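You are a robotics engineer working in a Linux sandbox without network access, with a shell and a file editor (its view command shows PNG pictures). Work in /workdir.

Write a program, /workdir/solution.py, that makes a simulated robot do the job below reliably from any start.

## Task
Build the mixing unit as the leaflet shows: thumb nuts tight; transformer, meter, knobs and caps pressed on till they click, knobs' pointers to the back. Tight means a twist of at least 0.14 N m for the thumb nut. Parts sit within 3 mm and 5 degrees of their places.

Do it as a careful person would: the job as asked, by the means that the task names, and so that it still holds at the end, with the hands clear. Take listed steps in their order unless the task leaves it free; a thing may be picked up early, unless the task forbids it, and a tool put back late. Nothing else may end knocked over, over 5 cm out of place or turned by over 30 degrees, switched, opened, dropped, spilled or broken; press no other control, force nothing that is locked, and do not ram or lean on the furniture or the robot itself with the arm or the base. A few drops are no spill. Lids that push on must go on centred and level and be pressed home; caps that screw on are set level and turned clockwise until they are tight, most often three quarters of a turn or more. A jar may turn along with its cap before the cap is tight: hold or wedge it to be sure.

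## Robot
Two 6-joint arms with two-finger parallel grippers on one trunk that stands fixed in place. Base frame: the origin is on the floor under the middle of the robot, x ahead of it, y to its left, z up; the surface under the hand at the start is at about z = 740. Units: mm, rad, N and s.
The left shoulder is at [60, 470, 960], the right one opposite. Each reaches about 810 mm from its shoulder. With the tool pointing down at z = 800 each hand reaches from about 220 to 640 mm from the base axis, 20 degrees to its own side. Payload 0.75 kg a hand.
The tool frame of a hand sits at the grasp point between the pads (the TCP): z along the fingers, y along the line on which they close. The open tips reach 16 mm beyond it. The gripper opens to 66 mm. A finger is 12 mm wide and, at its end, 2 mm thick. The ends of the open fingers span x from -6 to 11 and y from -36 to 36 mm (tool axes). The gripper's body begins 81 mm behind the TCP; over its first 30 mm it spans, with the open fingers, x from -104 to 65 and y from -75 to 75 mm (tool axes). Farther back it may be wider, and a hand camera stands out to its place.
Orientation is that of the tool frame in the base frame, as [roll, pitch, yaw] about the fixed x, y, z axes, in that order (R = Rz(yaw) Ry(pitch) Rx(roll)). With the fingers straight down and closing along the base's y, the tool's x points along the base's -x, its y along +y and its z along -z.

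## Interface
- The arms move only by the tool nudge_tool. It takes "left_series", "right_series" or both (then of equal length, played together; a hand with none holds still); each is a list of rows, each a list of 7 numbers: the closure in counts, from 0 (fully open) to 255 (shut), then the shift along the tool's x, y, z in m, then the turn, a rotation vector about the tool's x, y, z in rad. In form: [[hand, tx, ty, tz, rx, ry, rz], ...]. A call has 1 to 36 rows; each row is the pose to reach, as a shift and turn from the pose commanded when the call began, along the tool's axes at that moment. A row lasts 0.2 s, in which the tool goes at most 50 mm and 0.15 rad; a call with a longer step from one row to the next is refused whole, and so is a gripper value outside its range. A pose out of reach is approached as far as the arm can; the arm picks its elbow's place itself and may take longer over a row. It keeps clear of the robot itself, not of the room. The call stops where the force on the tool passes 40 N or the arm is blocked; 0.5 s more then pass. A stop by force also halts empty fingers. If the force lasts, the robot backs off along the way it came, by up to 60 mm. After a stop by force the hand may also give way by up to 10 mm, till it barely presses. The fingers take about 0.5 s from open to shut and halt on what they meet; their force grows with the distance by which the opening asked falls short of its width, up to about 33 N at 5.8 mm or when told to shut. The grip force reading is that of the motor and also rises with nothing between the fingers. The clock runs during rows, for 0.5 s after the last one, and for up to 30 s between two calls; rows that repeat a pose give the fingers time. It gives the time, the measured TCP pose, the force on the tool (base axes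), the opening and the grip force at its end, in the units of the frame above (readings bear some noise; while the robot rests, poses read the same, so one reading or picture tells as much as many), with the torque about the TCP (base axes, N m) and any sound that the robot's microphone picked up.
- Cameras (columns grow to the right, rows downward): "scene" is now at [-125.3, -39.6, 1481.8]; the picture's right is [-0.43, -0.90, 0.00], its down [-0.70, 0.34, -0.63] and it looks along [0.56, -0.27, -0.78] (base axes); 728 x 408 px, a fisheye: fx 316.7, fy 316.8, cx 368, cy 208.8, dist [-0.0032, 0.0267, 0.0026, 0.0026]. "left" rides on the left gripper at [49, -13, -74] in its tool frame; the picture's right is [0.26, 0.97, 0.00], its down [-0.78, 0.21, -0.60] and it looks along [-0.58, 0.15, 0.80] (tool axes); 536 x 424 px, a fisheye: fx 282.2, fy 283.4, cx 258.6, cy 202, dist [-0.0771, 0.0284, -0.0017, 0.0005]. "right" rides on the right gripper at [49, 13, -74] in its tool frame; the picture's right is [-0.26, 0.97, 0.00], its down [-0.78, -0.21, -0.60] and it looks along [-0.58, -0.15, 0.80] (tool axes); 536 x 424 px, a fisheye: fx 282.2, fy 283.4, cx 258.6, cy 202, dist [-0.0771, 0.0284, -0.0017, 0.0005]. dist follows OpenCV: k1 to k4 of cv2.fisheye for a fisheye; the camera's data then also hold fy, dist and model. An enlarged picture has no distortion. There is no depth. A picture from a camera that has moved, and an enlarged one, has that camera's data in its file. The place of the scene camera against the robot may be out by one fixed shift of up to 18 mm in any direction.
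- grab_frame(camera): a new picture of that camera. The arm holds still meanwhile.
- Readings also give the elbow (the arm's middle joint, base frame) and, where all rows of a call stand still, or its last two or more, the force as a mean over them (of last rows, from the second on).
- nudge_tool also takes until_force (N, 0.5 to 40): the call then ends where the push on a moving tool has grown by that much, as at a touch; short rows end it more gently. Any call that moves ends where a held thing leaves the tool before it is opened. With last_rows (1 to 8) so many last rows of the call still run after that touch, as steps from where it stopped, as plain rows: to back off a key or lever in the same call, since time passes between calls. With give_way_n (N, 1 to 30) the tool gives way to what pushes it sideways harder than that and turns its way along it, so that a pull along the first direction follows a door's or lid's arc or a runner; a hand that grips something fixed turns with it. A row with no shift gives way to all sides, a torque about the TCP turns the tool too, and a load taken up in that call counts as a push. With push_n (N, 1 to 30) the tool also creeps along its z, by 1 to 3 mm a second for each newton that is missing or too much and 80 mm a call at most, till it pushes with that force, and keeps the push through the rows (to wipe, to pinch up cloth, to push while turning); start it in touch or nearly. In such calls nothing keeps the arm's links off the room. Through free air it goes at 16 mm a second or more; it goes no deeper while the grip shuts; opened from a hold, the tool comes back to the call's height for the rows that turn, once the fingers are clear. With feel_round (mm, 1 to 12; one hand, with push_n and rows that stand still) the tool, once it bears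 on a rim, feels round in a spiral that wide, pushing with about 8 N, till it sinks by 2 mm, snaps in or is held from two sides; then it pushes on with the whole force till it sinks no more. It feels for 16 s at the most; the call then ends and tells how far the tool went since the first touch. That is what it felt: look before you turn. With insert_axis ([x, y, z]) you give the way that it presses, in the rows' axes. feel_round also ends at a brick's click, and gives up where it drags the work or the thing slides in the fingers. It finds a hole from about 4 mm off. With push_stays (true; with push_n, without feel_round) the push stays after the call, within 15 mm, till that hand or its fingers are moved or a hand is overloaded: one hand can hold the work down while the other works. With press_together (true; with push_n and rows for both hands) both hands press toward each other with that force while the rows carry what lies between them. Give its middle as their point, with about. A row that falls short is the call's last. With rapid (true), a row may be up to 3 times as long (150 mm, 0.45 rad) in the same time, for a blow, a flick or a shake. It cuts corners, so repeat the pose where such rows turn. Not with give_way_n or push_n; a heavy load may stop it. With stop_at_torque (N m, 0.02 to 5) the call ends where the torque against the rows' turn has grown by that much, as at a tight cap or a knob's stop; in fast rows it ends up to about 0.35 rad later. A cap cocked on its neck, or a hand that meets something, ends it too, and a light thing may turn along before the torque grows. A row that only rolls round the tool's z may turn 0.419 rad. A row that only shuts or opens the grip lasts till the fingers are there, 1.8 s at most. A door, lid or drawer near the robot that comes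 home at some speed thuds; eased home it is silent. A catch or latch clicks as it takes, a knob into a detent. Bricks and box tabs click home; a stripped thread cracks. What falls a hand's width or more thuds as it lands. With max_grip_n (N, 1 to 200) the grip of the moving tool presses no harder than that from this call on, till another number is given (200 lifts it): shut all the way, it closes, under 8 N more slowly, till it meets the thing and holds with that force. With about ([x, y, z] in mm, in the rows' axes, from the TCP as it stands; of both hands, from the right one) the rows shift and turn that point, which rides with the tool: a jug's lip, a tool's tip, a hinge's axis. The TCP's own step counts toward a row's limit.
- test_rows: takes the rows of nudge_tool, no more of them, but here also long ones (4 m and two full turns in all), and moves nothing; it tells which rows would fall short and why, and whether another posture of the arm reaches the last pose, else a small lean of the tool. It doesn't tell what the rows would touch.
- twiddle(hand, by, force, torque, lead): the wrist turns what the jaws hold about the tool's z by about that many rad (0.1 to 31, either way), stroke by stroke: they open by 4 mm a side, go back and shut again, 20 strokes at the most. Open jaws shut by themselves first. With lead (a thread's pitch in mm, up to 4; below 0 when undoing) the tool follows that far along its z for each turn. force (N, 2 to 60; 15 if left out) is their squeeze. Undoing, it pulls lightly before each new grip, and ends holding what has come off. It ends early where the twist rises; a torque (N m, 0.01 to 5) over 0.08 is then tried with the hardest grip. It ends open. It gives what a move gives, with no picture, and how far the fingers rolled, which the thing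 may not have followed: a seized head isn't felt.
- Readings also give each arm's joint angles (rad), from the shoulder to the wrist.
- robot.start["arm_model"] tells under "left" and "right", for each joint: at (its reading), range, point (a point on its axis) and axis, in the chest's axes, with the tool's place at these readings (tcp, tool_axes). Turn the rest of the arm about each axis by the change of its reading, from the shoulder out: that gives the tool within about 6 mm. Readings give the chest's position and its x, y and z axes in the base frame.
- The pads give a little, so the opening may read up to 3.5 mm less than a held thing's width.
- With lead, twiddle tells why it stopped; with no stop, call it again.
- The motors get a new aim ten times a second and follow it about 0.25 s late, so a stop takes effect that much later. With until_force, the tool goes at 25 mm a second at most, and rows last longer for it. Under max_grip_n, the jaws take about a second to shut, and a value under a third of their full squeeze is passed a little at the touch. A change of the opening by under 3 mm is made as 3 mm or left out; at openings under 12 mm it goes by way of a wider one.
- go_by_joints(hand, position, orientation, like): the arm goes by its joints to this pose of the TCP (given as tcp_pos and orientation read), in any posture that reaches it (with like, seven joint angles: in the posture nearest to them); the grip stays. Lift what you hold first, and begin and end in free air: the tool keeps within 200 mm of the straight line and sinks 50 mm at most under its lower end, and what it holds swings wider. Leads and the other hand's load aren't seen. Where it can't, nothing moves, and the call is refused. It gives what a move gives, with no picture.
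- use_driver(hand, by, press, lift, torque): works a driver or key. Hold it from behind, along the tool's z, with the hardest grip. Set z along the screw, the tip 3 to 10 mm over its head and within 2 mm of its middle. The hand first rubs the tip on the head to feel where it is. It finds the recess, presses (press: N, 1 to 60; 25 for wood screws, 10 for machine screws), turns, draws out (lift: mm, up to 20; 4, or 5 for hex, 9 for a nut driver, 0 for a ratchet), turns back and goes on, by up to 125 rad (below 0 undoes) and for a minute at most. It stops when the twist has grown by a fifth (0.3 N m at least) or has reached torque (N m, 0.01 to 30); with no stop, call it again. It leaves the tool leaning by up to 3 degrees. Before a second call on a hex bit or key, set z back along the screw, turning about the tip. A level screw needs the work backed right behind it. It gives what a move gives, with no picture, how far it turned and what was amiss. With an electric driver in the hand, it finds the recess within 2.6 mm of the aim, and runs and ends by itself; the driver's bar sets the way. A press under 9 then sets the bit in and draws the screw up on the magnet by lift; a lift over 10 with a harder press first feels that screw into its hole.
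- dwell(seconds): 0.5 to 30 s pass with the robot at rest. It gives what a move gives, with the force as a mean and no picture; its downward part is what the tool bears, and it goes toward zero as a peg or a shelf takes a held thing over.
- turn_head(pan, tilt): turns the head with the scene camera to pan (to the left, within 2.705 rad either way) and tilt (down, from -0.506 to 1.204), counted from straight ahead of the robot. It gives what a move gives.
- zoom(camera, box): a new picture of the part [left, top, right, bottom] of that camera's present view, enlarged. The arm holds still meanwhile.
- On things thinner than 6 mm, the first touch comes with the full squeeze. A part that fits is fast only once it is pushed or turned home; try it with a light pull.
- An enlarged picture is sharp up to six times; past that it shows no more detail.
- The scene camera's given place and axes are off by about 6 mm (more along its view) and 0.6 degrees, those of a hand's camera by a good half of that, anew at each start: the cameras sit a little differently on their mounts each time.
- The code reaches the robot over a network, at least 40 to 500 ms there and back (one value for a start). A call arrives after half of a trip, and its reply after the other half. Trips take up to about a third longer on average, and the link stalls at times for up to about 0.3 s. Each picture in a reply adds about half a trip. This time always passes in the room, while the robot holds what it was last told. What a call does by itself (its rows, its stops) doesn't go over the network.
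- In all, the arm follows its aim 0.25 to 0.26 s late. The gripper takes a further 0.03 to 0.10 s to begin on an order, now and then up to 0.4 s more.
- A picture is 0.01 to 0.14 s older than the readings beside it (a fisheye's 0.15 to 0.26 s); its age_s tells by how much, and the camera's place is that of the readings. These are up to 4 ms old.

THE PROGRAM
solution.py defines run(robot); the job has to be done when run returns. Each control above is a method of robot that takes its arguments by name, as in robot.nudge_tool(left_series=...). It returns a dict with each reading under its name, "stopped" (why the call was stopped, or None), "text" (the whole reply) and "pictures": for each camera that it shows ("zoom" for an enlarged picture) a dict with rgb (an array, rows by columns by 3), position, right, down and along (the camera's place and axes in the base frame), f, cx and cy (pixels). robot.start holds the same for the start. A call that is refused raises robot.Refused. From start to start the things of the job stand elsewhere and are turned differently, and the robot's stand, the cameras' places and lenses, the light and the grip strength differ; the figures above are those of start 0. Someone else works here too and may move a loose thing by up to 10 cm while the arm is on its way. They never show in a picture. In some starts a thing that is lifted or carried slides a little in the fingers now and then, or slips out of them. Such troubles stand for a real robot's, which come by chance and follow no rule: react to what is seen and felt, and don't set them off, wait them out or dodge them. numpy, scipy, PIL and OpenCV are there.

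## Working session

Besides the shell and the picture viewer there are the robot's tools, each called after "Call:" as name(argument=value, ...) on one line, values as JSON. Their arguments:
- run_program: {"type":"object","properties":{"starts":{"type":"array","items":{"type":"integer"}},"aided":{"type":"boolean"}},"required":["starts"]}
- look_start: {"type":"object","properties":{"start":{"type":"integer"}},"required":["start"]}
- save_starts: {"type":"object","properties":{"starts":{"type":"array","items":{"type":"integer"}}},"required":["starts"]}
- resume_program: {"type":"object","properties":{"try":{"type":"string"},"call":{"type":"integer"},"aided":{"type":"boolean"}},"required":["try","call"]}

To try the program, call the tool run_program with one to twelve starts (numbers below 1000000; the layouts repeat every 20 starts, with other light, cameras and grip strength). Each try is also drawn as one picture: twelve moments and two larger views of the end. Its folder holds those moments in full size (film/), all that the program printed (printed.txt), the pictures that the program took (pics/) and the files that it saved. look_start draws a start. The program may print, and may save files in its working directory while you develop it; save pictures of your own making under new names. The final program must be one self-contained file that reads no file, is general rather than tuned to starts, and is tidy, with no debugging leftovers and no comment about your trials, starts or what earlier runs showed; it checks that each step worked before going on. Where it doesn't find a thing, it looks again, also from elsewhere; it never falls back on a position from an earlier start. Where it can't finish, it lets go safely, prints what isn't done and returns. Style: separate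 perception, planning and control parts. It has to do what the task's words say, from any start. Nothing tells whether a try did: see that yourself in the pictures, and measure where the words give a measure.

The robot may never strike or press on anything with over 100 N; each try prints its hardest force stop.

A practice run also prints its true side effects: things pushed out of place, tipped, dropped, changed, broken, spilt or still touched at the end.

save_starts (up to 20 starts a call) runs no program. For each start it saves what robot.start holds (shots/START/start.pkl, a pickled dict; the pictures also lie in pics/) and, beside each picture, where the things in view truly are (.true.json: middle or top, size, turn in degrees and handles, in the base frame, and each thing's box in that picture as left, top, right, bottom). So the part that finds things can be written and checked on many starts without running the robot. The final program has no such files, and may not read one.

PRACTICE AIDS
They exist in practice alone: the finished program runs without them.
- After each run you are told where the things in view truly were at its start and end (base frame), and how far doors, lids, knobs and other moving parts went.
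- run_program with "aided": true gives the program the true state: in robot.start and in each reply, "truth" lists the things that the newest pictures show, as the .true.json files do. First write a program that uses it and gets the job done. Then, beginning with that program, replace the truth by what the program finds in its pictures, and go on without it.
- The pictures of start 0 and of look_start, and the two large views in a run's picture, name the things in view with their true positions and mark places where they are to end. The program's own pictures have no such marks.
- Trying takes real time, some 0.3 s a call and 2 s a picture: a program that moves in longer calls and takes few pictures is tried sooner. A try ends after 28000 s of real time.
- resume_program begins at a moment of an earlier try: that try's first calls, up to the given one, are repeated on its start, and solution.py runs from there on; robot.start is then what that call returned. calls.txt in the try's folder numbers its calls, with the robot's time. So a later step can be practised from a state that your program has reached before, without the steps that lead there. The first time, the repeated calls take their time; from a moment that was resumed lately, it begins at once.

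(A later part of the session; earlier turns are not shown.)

```bash
cd /workdir && mkdir -p backup && cp -r src backup/src_0700 && cat src/a_geometry.py src/b_shape.py src/c_things.py
```

```text
import copy
from collections import namedtuple
from functools import cached_property

import cv2
import numpy as np
from scipy.spatial import ConvexHull
from scipy.spatial.transform import Rotation

# =====================================================================================
# Geometry. Lengths are in mm, angles in rad, poses are 4 x 4 matrices.
# =====================================================================================

EX, EY, EZ = np.eye(3)
DEG = np.pi / 180


def pose(R=np.eye(3), p=(0, 0, 0)):
    T = np.eye(4)
    T[:3, :3] = R
    T[:3, 3] = p
    return T


def inv(T):
    return pose(T[:3, :3].T, -T[:3, :3].T @ T[:3, 3])


def apply(T, points):
    return np.asarray(points, float) @ T[:3, :3].T + T[:3, 3]


def unit(v):
    v = np.asarray(v, float)
    return v / (np.linalg.norm(v, axis=-1, keepdims=True) + 1e-12)


def norm(v):
    return float(np.linalg.norm(v))


def grid(*axes):
    return np.stack(np.meshgrid(*axes), -1).reshape(-1, len(axes))


def rot(vector):
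    return cv2.Rodrigues(np.asarray(vector, float))[0]


def rotvec(R):
    return Rotation.from_matrix(R[:3, :3]).as_rotvec()


def rx(a):
    return rot(EX * a)


def ry(a):
    return rot(EY * a)


def rz(a):
    return rot(EZ * a)


def wrap(a, period=2 * np.pi):
    return (a + period / 2) % period - period / 2


def heading(v):
    return float(np.arctan2(v[1], v[0]))


def angle_between(a, b):
    return float(np.arccos(np.clip(unit(a) @ unit(b), -1, 1)))


def turn_onto(a, b):
    """The least rotation that takes direction a to direction b."""
    return rot(unit(np.cross(a, b)) * angle_between(a, b))


def shifted(T, d):
    return pose(T[:3, :3], T[:3, 3] + d)


def turned(T, R, about):
    return pose(R @ T[:3, :3], R @ (T[:3, 3] - about) + about)


def flat_pose(x, y, z, yaw=0.0):
    return pose(rz(yaw), (x, y, z))


def blend(A, B, share):
    R = rot(rotvec(B[:3, :3] @ A[:3, :3].T) * share) @ A[:3, :3]
    return pose(R, A[:3, 3] + (B[:3, 3] - A[:3, 3]) * share)


def gap(A, B):
    """Distance and angle between two poses."""
    return norm(A[:3, 3] - B[:3, 3]), norm(rotvec(A[:3, :3] @ B[:3, :3].T))


def difference(A, B):
    """The shift and the turn, in base axes, that lead from pose B to pose A."""
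    return np.r_[A[:3, 3] - B[:3, 3], rotvec(A[:3, :3] @ B[:3, :3].T)]


def twists(origins, axes, point):
    """How a point shifts and turns per unit of turn about each axis: one column an axis."""
    return np.c_[np.cross(axes, point - origins), axes].T


class Shape:
    """A rigid thing made of boxes, upright cylinders and convex blocks, with the edges that it shows."""

    def __init__(self, step):
        self.step = step
        self.rows = np.zeros((0, 11))
        self.boxes = np.zeros((0, 6))
        self.cylinders = np.zeros((0, 5))
        self.blocks = []
        self.marks = np.zeros((0, 3, 3))
        self.bounds = np.array([[np.inf] * 3, [-np.inf] * 3])

    def _enclose(self, x, y, z0, z1, dx, dy):
        self.bounds = np.array([np.minimum(self.bounds[0], (x - dx / 2, y - dy / 2, z0)),
                                np.maximum(self.bounds[1], (x + dx / 2, y + dy / 2, z1))])

    def _add(self, points, tangents, facing=(0, 0, 0), radius=0.0, weight=1.0):
        rows = np.zeros((len(points), 11))
        rows[:, :3], rows[:, 3:6], rows[:, 6:9], rows[:, 9], rows[:, 10] = points, tangents, facing, radius, weight
        self.rows = np.vstack([self.rows, rows])

    def line(self, a, b, **more):
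        a, b = np.asarray(a, float), np.asarray(b, float)
        n = max(2, int(norm(b - a) / self.step + 0.537))
        self._add(a + (b - a) * ((np.arange(n) + 0.5) / n)[:, None], unit(b - a), **more)

    def loop(self, corners, **more):
        for a, b in zip(corners, np.roll(corners, -1, 0)):
            self.line(a, b, **more)

    def rectangle(self, x, y, z, dx, dy, **more):
        self.loop([(x + i * dx / 2, y + j * dy / 2, z) for i, j in ((1, 1), (-1, 1), (-1, -1), (1, -1))], **more)

    def circle(self, x, y, z, diameter, **more):
        n = max(10, int(np.pi * diameter / self.step + 0.537))
        a = np.arange(n) * 2 * np.pi / n
        out = np.c_[np.cos(a), np.sin(a), 0 * a]
        self._add((x, y, z) + out * diameter / 2, np.cross(EZ, out), **more)

    def box(self, x, y, z0, z1, dx, dy, edges="tsb", **more):
        """edges: t for those of the top, s for the upright ones, b for those of the bottom."""
        self._enclose(x, y, z0, z1, dx, dy)
        self.boxes = np.vstack([self.boxes, [x, y, (z0 + z1) / 2, dx / 2, dy / 2, (z1 - z0) / 2]])
        for z in [z1] * ("t" in edges) + [z0] * ("b" in edges):
            self.rectangle(x, y, z, dx, dy, **more)
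        for i, j in ((1, 1), (-1, 1), (-1, -1), (1, -1)) * ("s" in edges):
            self.line((x + i * dx / 2, y + j * dy / 2, z0), (x + i * dx / 2, y + j * dy / 2, z1), **more)

    def cylinder(self, x, y, z0, z1, diameter, edges="tsb", **more):
        self._enclose(x, y, z0, z1, diameter, diameter)
        self.cylinders = np.vstack([self.cylinders, [x, y, z0, z1, diameter / 2]])
        for z in [z1] * ("t" in edges) + [z0] * ("b" in edges):
            self.circle(x, y, z, diameter, **more)
        for side in (1, -1) * ("s" in edges):
            self.line((x, y, z0), (x, y, z1), radius=side * diameter / 2, **more)

    def mark(self, light, dark, facing):
        """Pairs of spots on a face, of which the first are the lighter."""
        self.marks = np.vstack([self.marks, np.stack(np.broadcast_arrays(light, dark, facing), 1)])

    def block(self, corners):
        self.blocks.append(ConvexHull(corners).equations)

    def add(self, other, at, edges=True):
        """Takes in another shape that stands unturned at a place."""
        x, y, z = at
        self.rows = np.vstack([self.rows, (other.rows + np.r_[at, np.zeros(8)])[:None if edges else 0]])
        self.boxes = np.vstack([self.boxes, other.boxes + (x, y, z, 0, 0, 0)])
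        self.cylinders = np.vstack([self.cylinders, other.cylinders + (x, y, z, z, 0)])
        self.bounds = np.array([np.minimum(self.bounds[0], other.bounds[0] + at),
                                np.maximum(self.bounds[1], other.bounds[1] + at)])

    def hides(self, points, eye, margin=-0.2):
        """Which of the lines from the points to the eye pass through the shape, grown by the margin."""
        d = eye - points
        d = np.where(np.abs(d) < 1e-6, 1e-6, d)
        hidden = np.zeros(len(points), bool)
        if len(self.boxes):
            offset = (self.boxes[:, :3] - points[:, None]) / d[:, None]
            half = np.abs((self.boxes[:, 3:] + margin) / d[:, None])
            hidden |= (np.maximum((offset - half).max(2), 0) < np.minimum((offset + half).min(2), 1)).any(1)
        if len(self.cylinders):
            c = self.cylinders
            offset = c[:, :2] - points[:, None, :2]
            dd = (d[:, :2] ** 2).sum(1)[:, None]
            mid = (offset * d[:, None, :2]).sum(2) / dd
            half2 = mid ** 2 - ((offset ** 2).sum(2) - (c[:, 4] + margin) ** 2) / dd
            half = np.sqrt(np.maximum(half2, 0))
            za, zb = ((z - points[:, 2:]) / d[:, 2:] for z in (c[:, 2] - margin, c[:, 3] + margin))
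            enter = np.maximum(np.maximum(mid - half, np.minimum(za, zb)), 0)
            hidden |= (enter < np.minimum(np.minimum(mid + half, np.maximum(za, zb)), 1)).any(1)
        for faces in self.blocks:
            rate = d @ faces[:, :3].T
            t = (margin - points @ faces[:, :3].T - faces[:, 3]) / np.where(np.abs(rate) < 1e-9, 1e-9, rate)
            enter, leave = np.where(rate < 0, t, 0).max(1), np.where(rate >= 0, t, 1).min(1)
            hidden |= np.maximum(enter, 0) < np.minimum(leave, 1)
        return hidden

    def distance(self, points):
        """Distance of each point from the boxes and cylinders; it is negative inside them."""
        b, c = self.boxes, self.cylinders
        P = points[:, None]
        beyond_box = np.abs(P - b[:, :3]) - b[:, 3:]
        beyond_cylinder = np.dstack([np.linalg.norm(P[..., :2] - c[:, :2], axis=2) - c[:, 4],
                                     np.maximum(c[:, 2] - P[..., 2], P[..., 2] - c[:, 3])])
        return np.hstack([np.linalg.norm(np.maximum(d, 0), axis=2) + np.minimum(d.max(2), 0)
                          for d in (beyond_box, beyond_cylinder)]).min(1)

    def edge_points(self, eye):
        """All edge points, with the outlines of cylinders placed as seen from the eye."""
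        points, radius = self.rows[:, :3], self.rows[:, 9:10]
        to_eye = (eye - points) * (1, 1, 0)
        c = np.clip(np.abs(radius) / (np.linalg.norm(to_eye, axis=1, keepdims=True) + 1e-9), 0, 1)
        u = unit(to_eye)
        return points + np.abs(radius) * c * u + radius * np.sqrt(1 - c * c) * np.cross(EZ, u)


# =====================================================================================
# The kit, the hand and the workplace. In a thing's own frame x points to the back,
# y to the left and z up, from the middle of its underside.
# =====================================================================================

TABLE_TOP = 740.0
MAT_TOP = 748.0
MAT_SIZE = (339.0, 878.5)
TABLE_AREA = ((-215.0, -482.0), (160.0, 530.0))
CHANNELS = {"red": 80.0, "yellow": 44.0, "green": 8.0, "blue": -28.0}
GAIN_X = 22.0
MASTER_AT = (-40.0, -74.0)
METER_AT = (28.0, -74.0)
TRANSFORMER_AT = (58.0, 26.0)
FADER_X = -38.0
TANG_X = dict(zip(CHANNELS, (-46.7, -31.0, -53.0, -37.0)))
STUDS = [(77.0, 117.0), (-77.0, -117.0), (77.0, -117.0), (-77.0, 117.0)]
PEGS = [(66.0, 97.0), (66.0, -97.0), (-66.0, 97.0)]
POTS = [(GAIN_X, y) for y in CHANNELS.values()] + [MASTER_AT]
BOARD_LEVEL, PEG_TOP, PANEL_LEVEL, STUD_TOP = 11.0, 17.0, 43.0, 55.0
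CASE_RIM, BOARD_THICKNESS, PANEL_THICKNESS = 42.3, 1.6, 2.5
SHAFT_TOP, TANG_TOP = 46.5, 47.5


def mat_shape():
    s = Shape(8.0)
    s.box(0, 0, TABLE_TOP - MAT_TOP, 0, *MAT_SIZE, edges="tb")
    return s


def case_shape():
    s = Shape(2.5)
    a, b, wall, top, floor = 89.7, 129.6, 2.3, CASE_RIM, 5.6
    s.box(0, 0, 0, floor, 2 * a, 2 * b, edges="")
    for j in (1, -1):
        s.box(0, j * (b - wall / 2), 0, top, 2 * a, wall, edges="")
        s.box(j * (a - wall / 2), 0, 0, top, wall, 2 * b, edges="")
        for i in (1, -1):
            s.line((i * a, j * b, 3), (i * a, j * b, top))
            s.cylinder(i * 66, j * 97, floor, BOARD_LEVEL, 11.7, edges="tb")
    for x, y in STUDS:
        s.cylinder(x, y, floor, PANEL_LEVEL, 10.3, edges="ts")
        s.cylinder(x, y, PANEL_LEVEL, STUD_TOP - 1, 4.9, edges="s")
        s.circle(x, y, STUD_TOP, 3.0)
    for x, y in PEGS:
        s.cylinder(x, y, BOARD_LEVEL, PEG_TOP - 1, 5.9, edges="s")
        s.circle(x, y, PEG_TOP, 5.0)
    s.rectangle(0, 0, top, 2 * a, 2 * b)
    s.rectangle(0, 0, top, 2 * (a - wall), 2 * (b - wall))
    s.rectangle(0, 0, floor, 2 * (a - wall), 2 * (b - wall), weight=0.3)
    s.rectangle(0, 0, 3.3, 2 * a, 2 * b, weight=0.3)
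    s.loop([(-a - 0.3, y, z) for y, z in ((60, 16.1), (-60, 16.1), (-60, 31), (60, 31))], facing=-EX)
    return s


def board_shape():
    s = Shape(2.5)
    z = BOARD_THICKNESS
    s.box(0, 0, 0, z, 150, 210, edges="t")
    for x, y in PEGS:
        s.circle(x, y, z, 7.2, facing=EZ)
    for x, y in POTS:
        s.box(x, y, z, 16.6, 15.7, 15.7)
        s.cylinder(x, y, 16.6, 34.9, 8.1)
        s.cylinder(x, y, 34.9, SHAFT_TOP - 1, 5.7, edges="s")
        s.circle(x, y, SHAFT_TOP, 3.7)
    for colour, y in CHANNELS.items():
        s.box(FADER_X, y, z, 18.6, 59.7, 11.7)
        s.box(TANG_X[colour], y, 18.6, 38.2, 9.0, 2.1, edges="ts")
        s.box(TANG_X[colour], y, 38.2, TANG_TOP, 4.2, 2.1, edges="ts")
        s.cylinder(4, y - 12, z, 11, 5.5)
    s.cylinder(*TRANSFORMER_AT, z, 8.4, 28.8, edges="tb")
    s.circle(*TRANSFORMER_AT, 8.4, 22.6)
    x, y = METER_AT
    a, b, wall, slit = 15.3, 19.3, 2.8, 5.1
    for j in (1, -1):
        s.box(x, y + j * (b - wall / 2), z, 9.1, 2 * a, wall, edges="")
        for i in (1, -1):
            s.box(x + i * (a - wall / 2), y + j * (b + slit) / 2, z, 9.1, wall, b - slit, edges="")
        for level in (z, 9.1):
            s.loop([(x + u, y + j * v, level) for u, v in (
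                (a, slit), (a, b), (-a, b), (-a, slit), (wall - a, slit), (wall - a, b - wall),
                (a - wall, b - wall), (a - wall, slit))])
    return s


def panel_shape():
    s = Shape(2.5)
    z = PANEL_THICKNESS
    s.box(0, 0, 0, z, 180, 260, edges="t")
    for x, y in STUDS:
        s.circle(x, y, z, 5.9, facing=EZ)
    for x, y in POTS:
        s.circle(x, y, z, 10.2, facing=EZ)
    for y in CHANNELS.values():
        s.rectangle(-40, y, z, 51.8, 4.6, facing=EZ)
        s.rectangle(50.4, y - 0.27, z, 14, 28, facing=EZ)
        s.rectangle(-75.75, y - 0.27, z, 8.3, 28, facing=EZ)
    s.rectangle(*METER_AT, z, 26.5, 34.5, facing=EZ)
    for y in (117, -117):
        s.box(0, y, 28.5, 36.5, 72, 8, edges="")
        for x in (32, -32):
            s.cylinder(x, y, z, 28.5, 8, edges="s")
    return s


def room_shape():
    """The table, the door jamb on its left and the leaflet, in the frame of the mat."""
    s = Shape(1.0)
    s.box(0, 0, -500, TABLE_TOP - MAT_TOP, 2000, 2000, edges="")
    s.box(0, 0, -500, 0, *MAT_SIZE, edges="")
    s.box(465, 640, -500, 1500, 1000, 168, edges="")
    s.box(270, 0, 0, 215, 200, 340, edges="")
    return s


def stand_shape():
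    s = Shape(1.0)
    s.box(-200, 0, 0, 835, 790, 1400, edges="")
    return s


MAT, CASE, BOARD, PANEL = mat_shape(), case_shape(), board_shape(), panel_shape()
ROOM, STAND = room_shape(), stand_shape()


class Kind:
    """A kind of small part.

    Its plain body, a box or a cylinder from the height low to the top, is what a search looks for. The whole
    shape then tells which way round the part is; a turn by period about its axis leaves it as it was.
    """

    def __init__(self, name, size, colours, period, add_details, is_round=True, low=0.0):
        self.name, self.colours, self.period, self.is_round, self.low = name, colours, period, is_round, low
        self.size = np.array(size, float)
        self.height = size[2]
        self.middle = np.array([0, 0, (low + self.height) / 2])
        self.plain, self.shape = Shape(1.5), Shape(0.8)
        if not period:
            add_details(self.plain, size[0], self.height)
        elif is_round:
            self.plain.cylinder(0, 0, 0, self.height, size[0])
        else:
            self.plain.box(0, 0, 0, self.height, *size[:2])
        add_details(self.shape, size[0], self.height)
        spins = np.arange(0, period, 5 * DEG if is_round else np.pi) if period else [0]
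        self.turns = np.array([[turned(np.eye(4), rx(flip) @ rz(spin), self.middle) for spin in spins]
                               for flip in (0, np.pi)])
        self.skin = self.shape.edge_points(EX * 1e3)[::2]

    def resting_turns(self):
        """How the plain body may lie on a level top, up to a turn about the upright."""
        turns = [np.eye(3), rx(np.pi / 2)] + [ry(np.pi / 2)] * (not self.is_round)
        return turns + [R @ rx(np.pi) for R in turns] * (self.low > 0)


def nut_details(s, diameter, top):
    s.cylinder(0, 0, 3.9, top, diameter)
    s.cylinder(0, 0, 0, 3.9, 14.4)
    for z, facing in ((top, EZ), (0, -EZ)):
        s.circle(0, 0, z, 5.5, facing=facing)
        s.mark(grid([-4, 4], [-4, 0, 4], [z]), z * EZ, facing)


def transformer_details(s, diameter, top):
    s.cylinder(0, 0, 1.5, top - 1, diameter, edges="ts", weight=0.6)
    s.circle(0, 0, 1.5, diameter, facing=EZ, weight=0.4)
    s.cylinder(0, 0, top - 1, top, diameter - 2, edges="t")
    s.cylinder(0, 0, 0, 1.5, diameter - 2.5, edges="")
    s.circle(0, 0, 0, diameter - 2.5, facing=-EZ)


def knob_details(s, diameter, top):
    r = diameter / 2
    s.cylinder(0, 0, 0, top - 1, diameter)
    s.cylinder(0, 0, top - 1, top, diameter - 2, edges="t", weight=0.7)
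    s.circle(0, 0, 0, 6.7, facing=-EZ)
    s.rectangle((r - 1) / 2, 0, top + 0.3, r - 1, 2.2, facing=EZ, weight=2.0)
    pointer, stripe = grid(np.linspace(2, r - 2.5, 4), [0], [top]), grid([r], [0], np.linspace(5, 13, 3))
    for side in (1, -1):
        s.line((r + 0.2, side * 1.1, 2), (r + 0.2, side * 1.1, top - 2), facing=EX)
        s.mark(pointer, pointer + side * 2.5 * EY, EZ)
        s.mark(stripe, stripe @ rz(side * 3 / r), EX)


def cap_details(s, length, top):
    s.box(0, 0, 0, 9.8, length, 15, edges="sb")
    s.rectangle(0, 0, 9.8, length, 15, weight=0.6)
    s.box(0, 0, 9.8, top - 0.3, length - 0.3, 14.5, edges="ts")
    s.rectangle(0, 0, top + 0.2, 2.1, 13, facing=EZ, weight=2.0)
    s.rectangle(0, 0, 0, 7.2, 3.5, facing=-EZ, weight=0.5)
    stripe = grid([0], np.linspace(-5, 5, 4), [top])
    for side in (1, -1):
        s.mark(stripe, stripe + side * 3 * EX, EZ)


def meter_details(s, depth, top):
    s.box(0, 0, 0.3, top - 0.4, depth, 31.4)
    s.rectangle(1, 0, top - 0.2, 18, 29, facing=EZ)
    across = np.linspace(-12, 12, 12)
    s.mark(grid([8], across, [top]), grid([-9.8], across, [top]), EZ)


NUT = Kind("thumb nut", (21.55, 21.55, 13), ("orange", "yellow"), 0, nut_details, low=4)
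TRANSFORMER = Kind("transformer", (21.85, 21.85, 24), ("orange", "yellow"), 0, transformer_details)
METER = Kind("meter", (23.4, 31.4, 33.8), ("black",), 2 * np.pi, meter_details, is_round=False)
MASTER = Kind("master knob", (27.8, 27.8, 17), ("black",), 2 * np.pi, knob_details)
KNOB = Kind("gain knob", (19.85, 19.85, 17), tuple(CHANNELS), 2 * np.pi, knob_details)
CAP = Kind("fader cap", (21.6, 15, 15), tuple(CHANNELS), np.pi, cap_details, is_round=False)
KINDS = (NUT, TRANSFORMER, METER, MASTER, KNOB, CAP)

TIP = 17.5
PAD = np.array([3.0, 0.0, TIP])
FULL_OPENING = 66.0


def finger_point(side, opening, x, z, outward=0.0):
    """A point on or behind the inner face of a finger, in the tool's frame."""
    return np.array([x - 0.75 + 0.0043 * z, side * (opening / 2 + 0.14 + 0.099 * (16 - z) + 0.008 * x + outward), z])


def finger_blocks(side, opening):
    """The corners of two convex blocks that enclose a finger."""
    tip = [(9.1, TIP, 0), (-1, TIP, 0), (9.1, TIP, 1.6), (-1, TIP, 1.6)]
    waist = [(18.3, -30, 0), (-17.6, -30, 0), (18.3, -30, 18.4), (-17.6, -30, 12)]
    root = [(28, -46, 0), (28, -46, 18), (-25, -50, 0), (22, -81, 0), (22, -81, 18), (-25, -81, 0), (-25, -81, 18)]
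    return [np.array([finger_point(side, opening, *c) for c in corners]) for corners in (tip + waist, waist + root)]


def fingers_shape(opening):
    s = Shape(1.0)
    for side in (1, -1):
        def at(*place):
            return finger_point(side, opening, *place)
        inward = -side * EY
        s.line(at(9.09, 17.97), at(-1, 17.88), facing=inward)
        s.line(at(-1, 17.88), at(-24.5, -50), facing=inward)
        s.line(at(2.82, 0.1), at(-13.8, -48), facing=inward)
        s.line(at(2.82, 0.1), at(9.9, -36), facing=inward)
        s.line(at(9.09, 17.97), at(18.3, -30), facing=inward, weight=0.3)
        s.line(at(9.09, 17.97, 1.57), at(15.54, -15.6, 13.35), weight=0.5)
    return s


def hand_shape(opening):
    """What the hand hides from its own camera."""
    s = Shape(1.0)
    for side in (1, -1):
        for corners in finger_blocks(side, opening):
            s.block(corners)
    s.box(-45, 0, -130, -72, 130, 150, edges="")
    return s
```

```bash
cd /workdir && cat src/d_vision.py src/f_kinematics.py src/g_cameras.py
```

```text
# =====================================================================================
# Perception: pictures, and fitting the edges of a known shape to them
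# =====================================================================================


FISHEYE_FIELD = 1.0
DIRECTIONS = 12
CHANCE = 0.4


class Picture:
    """One picture, with its lens and the pose of its camera in the frame of the work in hand."""

    def __init__(self, data, camera):
        self.rgb = np.asarray(data["rgb"])
        self.size = np.array(self.rgb.shape[1::-1])
        self.f = np.array([data["f"], data.get("fy", data["f"])], float)
        self.centre = np.array([data["cx"], data["cy"]], float)
        self.dist = np.asarray(data["dist"], float) if data.get("model") == "fisheye" else None
        self.camera = camera
        self.blockers = []
        self.tone = cv2.GaussianBlur(self.rgb.astype(np.float32), (0, 0), 0.9)
        self.even = np.sqrt(self.tone + 10) * 20
        slope = np.linalg.norm(self.even[::4, 2::4] - self.even[::4, :-2:4], axis=2) / 2
        self.grain = max(0.8, float(np.median(slope)))

    @cached_property
    def crests(self):
        """For each direction of an edge, how near each pixel is to the crest of one, 0 to 1."""
        offsets = np.dstack(np.meshgrid(*[np.arange(-4.0, 5)] * 2))
        strengths, tops = [], []
        for normal in np.arange(DIRECTIONS) * np.pi / DIRECTIONS:
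            across, along = np.moveaxis(offsets @ rz(normal)[:2, :2], 2, 0)
            kernel = across * np.exp(-across ** 2 / 1.0 - along ** 2 / 10)
            slope = cv2.filter2D(self.even, -1, kernel / (kernel * across).sum())
            strengths.append(np.sqrt(cv2.transform(slope * slope, np.ones((1, 3)))))
            tops.append(cv2.dilate(strengths[-1], np.uint8((np.abs(along) < 0.6) & (np.abs(across) < 1.6))))
        strengths = np.array(strengths)
        crest = (strengths > 0.92 * np.array(tops)) & (strengths > 0.85 * strengths.max(0))
        sureness = crest * np.sqrt(np.clip((strengths / self.grain - 1.5) / 10, 0, 1))
        return np.array([cv2.GaussianBlur(cv2.dilate(layer, np.ones((3, 3))), (0, 0), 1.2) for layer in sureness])

    def _bend(self, theta):
        t2 = theta * theta
        k = self.dist
        return 1 + t2 * (k[0] + t2 * (k[1] + t2 * (k[2] + t2 * k[3])))

    def project(self, points):
        P = (np.asarray(points, float) - self.camera[:3, 3]) @ self.camera[:3, :3]
        if self.dist is None:
            return self.centre + self.f * P[..., :2] / np.maximum(P[..., 2:], 1e-3)
        r = np.linalg.norm(P[..., :2], axis=-1, keepdims=True) + 1e-9
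        theta = np.minimum(np.arctan2(r, P[..., 2:]), 1.6)
        return self.centre + self.f * P[..., :2] / r * theta * self._bend(theta)

    def rays(self, pixels):
        a = (np.asarray(pixels, float) - self.centre) / self.f
        if self.dist is None:
            d = unit(np.concatenate([a, np.ones_like(a[..., :1])], -1))
        else:
            bent = np.linalg.norm(a, axis=-1, keepdims=True) + 1e-9
            theta = bent
            for _ in range(10):
                theta = bent / self._bend(theta)
            d = np.concatenate([a / bent * np.sin(theta), np.cos(theta)], -1)
        return d @ self.camera[:3, :3].T

    def on_level(self, pixels, z):
        d = self.rays(pixels)
        return self.camera[:3, 3] + d * (z - self.camera[2, 3]) / d[..., 2:]

    def inside(self, pixels, margin=3):
        ok = ((pixels > margin) & (pixels < self.size - 1 - margin)).all(-1)
        if self.dist is not None:
            ok &= np.linalg.norm((pixels - self.centre) / self.f, axis=-1) < FISHEYE_FIELD
        return ok

    def sample(self, pixels, image=None):
        image = self.tone if image is None else image
        flat = np.asarray(pixels, np.float32).reshape(-1, 2)
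        width = 1024
        padded = np.zeros((-(-len(flat) // width) * width, 2), np.float32)
        padded[:len(flat)] = flat
        if not len(flat):
            return np.zeros((*np.shape(pixels)[:-1], 3), np.float32)
        out = cv2.remap(image, padded.reshape(-1, width, 2), None, cv2.INTER_LINEAR,
                        borderMode=cv2.BORDER_REPLICATE)
        return out.reshape(-1, 3)[:len(flat)].reshape(*np.shape(pixels)[:-1], 3).astype(np.float32)

    def in_frame(self, T):
        """The same picture for work in the frame of a thing that is at T."""
        other = copy.copy(self)
        other.camera = inv(T) @ self.camera
        other.blockers = [(shape, inv(T) @ at, margin) for shape, at, margin in self.blockers]
        return other

    def sees(self, points):
        """Which points are in the frame and not behind one of the picture's blockers."""
        ok = self.inside(self.project(points))
        for shape, T, margin in self.blockers:
            back = inv(T)
            ok[ok] = ~shape.hides(apply(back, points[ok]), apply(back, self.camera[:3, 3]), margin)
        return ok


class Cutout(Picture):
    """The surroundings of a point in a picture, redrawn without distortion at so many pixels a mm."""

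    def __init__(self, source, point, width, scale):
        eye, axes = source.camera[:3, 3], source.camera[:3, :3]
        scale = min(scale, 1.6 * source.f[0] / norm(point - eye))
        n, f = int(width * scale), scale * norm(point - eye)
        camera = pose(turn_onto(axes[:, 2], point - eye) @ axes, eye)
        steps = (np.arange(2 * n) / 2 - 0.25 - n / 2) / f
        pixels = source.project(apply(camera, np.dstack([*np.meshgrid(steps, steps), np.ones((2 * n, 2 * n))])))
        fine = cv2.remap(source.rgb, pixels.astype(np.float32), None, cv2.INTER_LINEAR, borderMode=cv2.BORDER_REPLICATE)
        super().__init__(dict(rgb=cv2.resize(fine, (n, n), interpolation=cv2.INTER_AREA), f=f, cx=n / 2, cy=n / 2), camera)
        self.source, self.scale = source, scale

    def sees(self, points):
        return self.inside(self.project(points)) & self.source.sees(points)


class Outline:
    """The edge points of a shape that one picture should show when the shape is at a pose."""

    def __init__(self, shape, T, picture, most=700):
        eye = apply(inv(T), picture.camera[:3, 3])
        points = shape.edge_points(eye)
        facing = shape.rows[:, 6:9]
        ok = ~facing.any(1) | ((unit(eye - points) * facing).sum(1) > 0.1)
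        ok[ok] = picture.sees(apply(T, points[ok]))
        index = np.flatnonzero(ok)
        if len(index) > 2 * most:
            index = index[np.linspace(0, len(index) - 1, 2 * most).astype(int)]
        self.index = index[~shape.hides(points[index], eye)]
        self.points = points[self.index]
        self.weights = shape.rows[self.index, 10]
        self.picture = picture
        self.pixels = picture.project(apply(T, self.points))
        ahead = picture.project(apply(T, self.points + 0.1 * shape.rows[self.index, 3:6]))
        self.along = unit(ahead - self.pixels)
        self.lengths = shape.step * np.linalg.norm(np.cross(unit(self.points - eye), shape.rows[self.index, 3:6]), axis=1)
        self.normals = self.along[:, ::-1] * (1, -1)

    def find_edges(self, reach, keep=3):
        """Looks across the outline for edges: their offsets in pixels and how sure each is, 0 to 1."""
        s = np.arange(-reach - 3, reach + 4, dtype=float)
        across = self.pixels[:, None] + s[:, None] * self.normals[:, None]
        profile = sum(self.picture.sample(across + k * self.along[:, None]) for k in (-2, 0, 2)) / 3
        slopes = (profile[:, 2:] - profile[:, :-2]) / 2
        slope = np.linalg.norm(slopes, axis=2) + 1e-6
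        left, mid, right = slope[:, 1:-3], slope[:, 2:-2], slope[:, 3:-1]
        sharpness = np.clip(3.2 - 4 * np.minimum(slope[:, :-4], slope[:, 4:]) / mid, 0.15, 1)
        strength = np.linalg.norm(slopes[:, 2:-2] * 10 / np.sqrt(profile[:, 3:-3] + 10), axis=2)
        strength *= (mid > left) & (mid >= right) & (strength > 0.25 * strength.max(1, keepdims=True))
        offset = s[3:-3] + np.clip((left - right) / (2 * (left - 2 * mid + right) - 1e-6), -0.5, 0.5)
        best = np.argsort(-strength, 1)[:, :keep]
        self.offsets = np.take_along_axis(offset, best, 1)
        self.sureness = np.take_along_axis(sharpness * np.clip((strength / self.picture.grain - 1.5) / 3, 0, 1), best, 1)

    def misfit(self, T, scale):
        """Distance from each point to the edge that suits it best, and its robust weight."""
        moved = ((self.picture.project(apply(T, self.points)) - self.pixels) * self.normals).sum(1)
        errors = self.offsets - moved[:, None]
        merit = self.sureness * np.maximum(0, 1 - (errors / scale) ** 2) ** 2
        pick = (np.arange(len(moved)), merit.argmax(1))
        return errors[pick], merit[pick]

    def jacobian(self, T, pivot):
        P = apply(T, self.points)
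        here = self.picture.project(P)
        G = np.stack([((self.picture.project(P + 0.01 * e) - here) * self.normals).sum(1) * 100
                      for e in np.eye(3)], 1)
        return np.c_[G, np.cross(P - pivot, G)]

    def shift_scores(self, shifts):
        """How well the outline lies on edges of its own direction when slid about in the picture."""
        layer = np.round(np.arctan2(*self.normals.T[::-1]) / np.pi * DIRECTIONS).astype(int) % DIRECTIONS
        x, y = (np.clip(np.round(self.pixels[:, i] + shifts[:, i, None]).astype(int), 0, self.picture.size[i] - 1)
                for i in (0, 1))
        return (self.picture.crests[layer, y, x] - CHANCE) @ (self.weights * self.lengths)


class Fit:
    """A fitted pose, the share of its outline that lies on edges, and its standard errors."""

    def __init__(self, T, score, count, covariance):
        self.T, self.score, self.count, self.covariance = T, score, count, covariance
        self.sigma = np.sqrt(np.diag(covariance))


def fit_edges(shape, T, pictures, sigma, reaches=(12, 7, 4, 3), pivot=None, prior=None, most=700):
    """Moves the shape till its edges lie on those of the pictures.

    sigma holds the standard errors of the prior pose: three shifts, then three turns about the pivot.
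    """
    prior = T if prior is None else prior
    pivot = prior[:3, 3] if pivot is None else pivot
    anchor = apply(inv(prior), pivot)
    stiffness = np.diag(1 / np.asarray(sigma, float) ** 2)
    H = stiffness
    for reach in reaches:
        outlines = [o for o in (Outline(shape, T, p, most) for p in pictures) if len(o.index)]
        if not outlines:
            return Fit(T, 0.0, 0, np.linalg.inv(stiffness))
        for o in outlines:
            o.find_edges(reach)
        for scale in np.maximum(np.array([1.3, 1.0, 0.8, 0.6]) * reach, 1.6):
            pivot = apply(T, anchor)
            H = stiffness.copy()
            b = -stiffness @ np.r_[pivot - apply(prior, anchor), rotvec(T @ inv(prior))]
            for o in outlines:
                errors, merit = o.misfit(T, scale)
                J = o.jacobian(T, pivot)
                w = merit * o.weights / (0.6 * scale) ** 2
                H += J.T @ (J * w[:, None])
                b += J.T @ (w * errors)
            step = np.linalg.solve(H, b)
            T = shifted(turned(T, rot(step[3:]), pivot), step[:3])
    merit = np.concatenate([o.misfit(T, 3.0)[1] for o in outlines])
    weights = np.concatenate([o.weights for o in outlines])
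    return Fit(T, float(merit @ weights / weights.sum()), len(merit), np.linalg.inv(H))


def slide_to_edges(shape, T, picture, reach, keep=3, most=150):
    """Poses near T, turned about the camera, at which the outline lies best on edges."""
    outline = Outline(shape, T, picture, most)
    if len(outline.index) < 10:
        return [T]
    stride = max(1.5, reach / 22)
    steps = np.arange(-reach, reach + 0.1, stride)
    shifts = np.stack(np.meshgrid(steps, steps), -1).reshape(-1, 2)
    scores = cv2.GaussianBlur(outline.shift_scores(shifts).reshape(len(steps), -1), (0, 0), 0.8)
    peaks = np.flatnonzero(scores == cv2.dilate(scores, np.ones((5, 5))))
    middle = outline.pixels.mean(0)
    return [turned(T, turn_onto(picture.rays(middle), picture.rays(middle + shifts[i])), picture.camera[:3, 3])
            for i in peaks[np.argsort(-scores.ravel()[peaks])][:keep]]


def locate(shape, T, pictures, sigma, reach=10, rolls=(0.0,), pivot=None):
    """The best fit of a shape that lies within about reach pixels of T in the first picture."""
    first = pictures[0]
    view = unit(T[:3, 3] - first.camera[:3, 3])
    fits = [fit_edges(shape, start, [first], sigma, (7, 4, 3), pivot, T, most=300) for roll in rolls
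            for start in slide_to_edges(shape, turned(T, rot(view * roll), T[:3, 3]), first, reach, keep=2)]
    return fit_edges(shape, max(fits, key=lambda f: f.score).T, pictures, sigma, (6, 4, 3), pivot, T)


def distinct(poses, keep, shift, turn):
    """The first poses that differ from each other by more than this shift or this turn."""
    kept = []
    for T in poses:
        if len(kept) < keep and all((np.array(gap(T, other)) > (shift, turn)).any() for other in kept):
            kept.append(T)
    return kept


def rectangles_in(picture, level, size, around, span, keep=4, cell=3.0):
    """Level poses at which a rectangle of this size has edges along all of its sides."""
    n = int(span / cell)
    steps = np.arange(-n, n + 1) * cell
    plan = np.dstack([*np.meshgrid(steps + around[0], steps + around[1]), np.full((len(steps),) * 2, level)])
    pixels = picture.project(plan)
    view = np.sqrt(picture.sample(pixels) + 10).astype(np.float32)
    valid = picture.inside(pixels)[..., None]
    gx, gy = (cv2.Sobel(view, cv2.CV_32F, i, 1 - i) * valid for i in (1, 0))
    tensor = np.dstack([(gx * gx).sum(2), 2 * (gx * gy).sum(2), (gy * gy).sum(2)])
    a, b = (int(round(side / cell / 2)) for side in size)
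    found = []
    for yaw in np.arange(-np.pi / 2, np.pi / 2, min(2.0 / max(a, b), 3 * DEG)):
        c, s = np.cos(yaw), np.sin(yaw)
        spin = cv2.getRotationMatrix2D((n, n), yaw / DEG, 1)
        t = cv2.warpAffine(tensor, spin, tensor.shape[:2])
        excess = t @ np.float32([c * c - s * s, 2 * c * s, s * s - c * c])
        ends, sides = (np.minimum(np.sqrt(np.maximum(sign * excess, 0)), 4.0) for sign in (1, -1))
        ends, sides = cv2.blur(ends, (3, 2 * b)), cv2.blur(sides, (2 * a, 3))
        score = np.sqrt(np.maximum([np.roll(ends, a, 1), np.roll(ends, -a, 1),
                                    np.roll(sides, b, 0), np.roll(sides, -b, 0)], 0)).sum(0)
        for _ in range(keep):
            _, best, _, (column, row) = cv2.minMaxLoc(score)
            found.append((best, pose(rz(yaw), rz(yaw) @ (steps[column], steps[row], 0) + (*around[:2], level))))
            cv2.circle(score, (column, row), 4, 0.0, -1)
    return distinct([T for _, T in sorted(found, key=lambda item: -item[0])], keep, 15, 0.2)


# =====================================================================================
# The arm's geometry, and the calibration that tells where a hand truly is
# =====================================================================================

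UPPER_ARM, FOREARM, HAND, ELBOW_OFFSET = 305.9, 300.0, 199.8, 0.1965
JOINT_RANGE = np.array([[-3.054, 3.054], [-1.815, 1.222], [0.035, 3.107],
                        [-3.054, 3.054], [-1.833, 2.199], [-3.054, 3.054]])
DOWN = np.diag([-1.0, 1.0, -1.0])


def tool_axes(yaw, lean=0.0, towards=0.0):
    """Fingers down and turned by yaw, then leaned so that the tips point towards a heading."""
    return rz(towards) @ ry(-lean) @ rz(yaw - towards) @ DOWN


class Linkage:
    """The joints of one arm, as its readings have them."""

    def __init__(self, name):
        self.sense = 1 if name == "right" else -1
        self.shoulder = np.array([60.0, -470.0 * self.sense, 960.0])

    def frames(self, q):
        """A point on each joint's axis, the axes, and the pose of the tool."""
        s = self.sense
        waist = rz(s * q[0])
        elbow = self.shoulder + waist @ ry(q[1] + ELBOW_OFFSET)[:, 2] * UPPER_ARM
        forearm = waist @ ry(q[1] + q[2])
        wrist = elbow + forearm[:, 2] * FOREARM
        hand = forearm @ rz(s * q[3]) @ ry(q[4])
        origins = np.array([self.shoulder, self.shoulder, elbow, wrist, wrist, wrist])
        axes = np.array([s * EZ, waist[:, 1], waist[:, 1], s * forearm[:, 2], hand[:, 1], s * hand[:, 2]])
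        return origins, axes, pose(hand @ rz(s * q[5]), wrist + hand[:, 2] * HAND)

    def forward(self, q):
        return self.frames(q)[2]

    def wrist_offset(self, T):
        return T[:3, 3] - T[:3, 2] * HAND - self.shoulder

    def inverse(self, T):
        """The joint angles for a pose; one out of reach gets the stretched arm."""
        w = self.wrist_offset(T)
        d = norm(w)
        bend = np.arccos(np.clip((d * d - UPPER_ARM ** 2 - FOREARM ** 2) / (2 * UPPER_ARM * FOREARM), -1, 1))
        rise = np.arccos(w[2] / d) - np.arctan2(FOREARM * np.sin(bend), UPPER_ARM + FOREARM * np.cos(bend))
        W = (rz(heading(w)) @ ry(rise + bend)).T @ T[:3, :3]
        s = self.sense
        return np.array([s * heading(w), rise - ELBOW_OFFSET, bend + ELBOW_OFFSET, s * heading(W[:, 2]),
                         np.arccos(np.clip(W[2, 2], -1, 1)), s * np.arctan2(W[2, 1], -W[2, 0])])

    def weight_levers(self, q):
        """About the torque, in N m, that the arm's own weight puts on each joint."""
        origins, axes, T = self.frames(q)
        masses = [(0.8, origins[1:3].mean(0), 2), (0.9, origins[2:4].mean(0), 3), (0.9, apply(T, (-15, 0, -110)), 6)]
        return sum(-9.81e-3 * mass * twists(origins, axes, centre)[2] * (np.arange(6) < joints)
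                   for mass, centre, joints in masses)


class Calibration:
    """The errors between an arm's readings and the truth: of its foot, its joints, its sag and its hand."""

    SPREAD = np.r_[[8, 8, 5], [0.01] * 3, [0.01, 0.015, 0.015, 0.03, 0.04, 0.04],
                   [1e-6, 0.001, 0.002, 0.01, 0.01, 1e-6], [3, 3, 2], [0.03] * 3]

    def __init__(self, linkage):
        self.linkage = linkage
        self.errors = np.zeros(len(self.SPREAD))

    def true_pose(self, q, errors=None):
        foot, offsets, sag, hand = (self.errors if errors is None else errors).reshape(4, 6)
        T = self.linkage.forward(q + offsets + sag * self.linkage.weight_levers(q)) @ pose(rot(hand[3:]), hand[:3])
        return shifted(turned(T, rot(foot[3:]), self.linkage.shoulder), foot[:3])

    def joints_for(self, T):
        read = T
        for _ in range(3):
            q = self.linkage.inverse(read)
            read = self.linkage.forward(q) @ inv(self.true_pose(q)) @ T
        return self.linkage.inverse(read)

    def learn(self, sightings, camera_in_tool):
        """Fits the errors to pairs of joint angles and true camera poses; gives each pair's misfit in mm."""
        def misfits(errors):
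            return np.array([difference(self.true_pose(q, errors) @ camera_in_tool, camera)
                             for q, camera in sightings]) * (1, 1, 1, 250, 250, 250)

        for scale in (np.inf, 10, 4, 2):
            r = misfits(self.errors)
            J = np.stack([(misfits(self.errors + d) - r).ravel() * 1e3 for d in np.diag(self.SPREAD) * 1e-3], 1)
            w = np.repeat(4 / (1 + (r ** 2).sum(1) / scale ** 2), 6)
            self.errors -= self.SPREAD * np.linalg.solve(J.T @ (J * w[:, None]) + np.eye(J.shape[1]),
                                                         J.T @ (w * r.ravel()) + self.errors / self.SPREAD)
        return np.linalg.norm(misfits(self.errors), axis=1)


# =====================================================================================
# Perception: the cameras, and where they truly are
# =====================================================================================


def given_pose(data):
    u, _, v = np.linalg.svd(np.c_[data["right"], data["down"], data["along"]])
    return pose(u @ v, data["position"])


class Camera:
    """The scene camera. Its correction turns the pose that the robot gives for it into the true one."""

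    def __init__(self, robot, name):
        self.robot, self.name = robot, name
        self.correction = np.eye(4)
        self.blockers = []

    def _picture(self, data):
        picture = Picture(data, self.correction @ given_pose(data))
        picture.blockers = list(self.blockers)
        return picture

    def _grab(self):
        return self.robot.grab_frame(camera=self.name)["pictures"][self.name]

    def wide(self):
        return self._picture(self._grab())

    def enlarged(self, wide, point, width):
        """The surroundings of a point in the newest wide picture, about width mm across."""
        half = max(width / 2 / norm(point - wide.camera[:3, 3]) * wide.f[0], 30)
        centre = np.clip(wide.project(point), 20, wide.size - 20)
        box = np.r_[np.maximum(centre - half, 0), np.minimum(centre + half, wide.size - 1)]
        return self._picture(self.robot.zoom(camera=self.name, box=box.astype(int).tolist())["pictures"]["zoom"])

    def correct(self, change, pictures):
        self.correction = change @ self.correction
        for picture in pictures:
            picture.camera = change @ picture.camera


class HandCamera(Camera):
    """The camera on a hand. It finds its own place on the hand from the fingers in its picture."""

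    def __init__(self, robot, arm):
        super().__init__(robot, arm.name)
        self.arm = arm
        self.given_mount = inv(arm.read) @ given_pose(robot.start["pictures"][arm.name])
        self.mount = self.given_mount

    def _grab(self):
        for _ in range(3):
            data = super()._grab()
            read = given_pose(data) @ inv(self.given_mount)
            moved = gap(read, self.arm.read)[0]
            self.arm.read = read
            if moved < 0.8:
                break
        tool = self.arm.tool
        self.correction = tool @ self.mount @ inv(given_pose(data))
        self.blockers = [(hand_shape(self.arm.opening), tool, 1.0)]
        return data

    def finger_view(self):
        """Pictures of the fingers in the frame of the tool, with the opening."""
        wide = self.wide()
        tool = self.arm.tool
        pictures = [wide, self.enlarged(wide, apply(tool, (0, 0, 0)), 40 + self.arm.opening)]
        for picture in pictures:
            picture.camera, picture.blockers = inv(tool) @ picture.camera, []
        return fingers_shape(self.arm.opening), pictures

    def find_mount(self, views):
        """Sets the mount from views of the fingers; gives how well they fit."""
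        eye = self.mount[:3, 3]
        sigma = [4, 4, 4, 0.01, 0.01, 0.01]
        shape, pictures = views[0]
        along = unit(-eye)
        T = max((fit_edges(shape, start, pictures[:1], sigma, (9, 6, 4, 3), eye, np.eye(4))
                 for depth in (-7, -2.5, 2.5, 7)
                 for start in slide_to_edges(shape, pose(p=along * depth), pictures[0], 30)),
                key=lambda f: f.score).T
        fits = [fit_edges(shape, T, pictures, sigma, (8, 5, 3), eye, np.eye(4)) for shape, pictures in views]
        weights = [np.linalg.inv(f.covariance) for f in fits]
        mean = np.linalg.solve(sum(weights), sum(w @ difference(f.T @ pose(p=eye), pose(p=eye))
                                                 for w, f in zip(weights, fits)))
        self.mount = inv(shifted(turned(np.eye(4), rot(mean[3:]), eye), mean[:3])) @ self.mount
        return min(f.score for f in fits)
```

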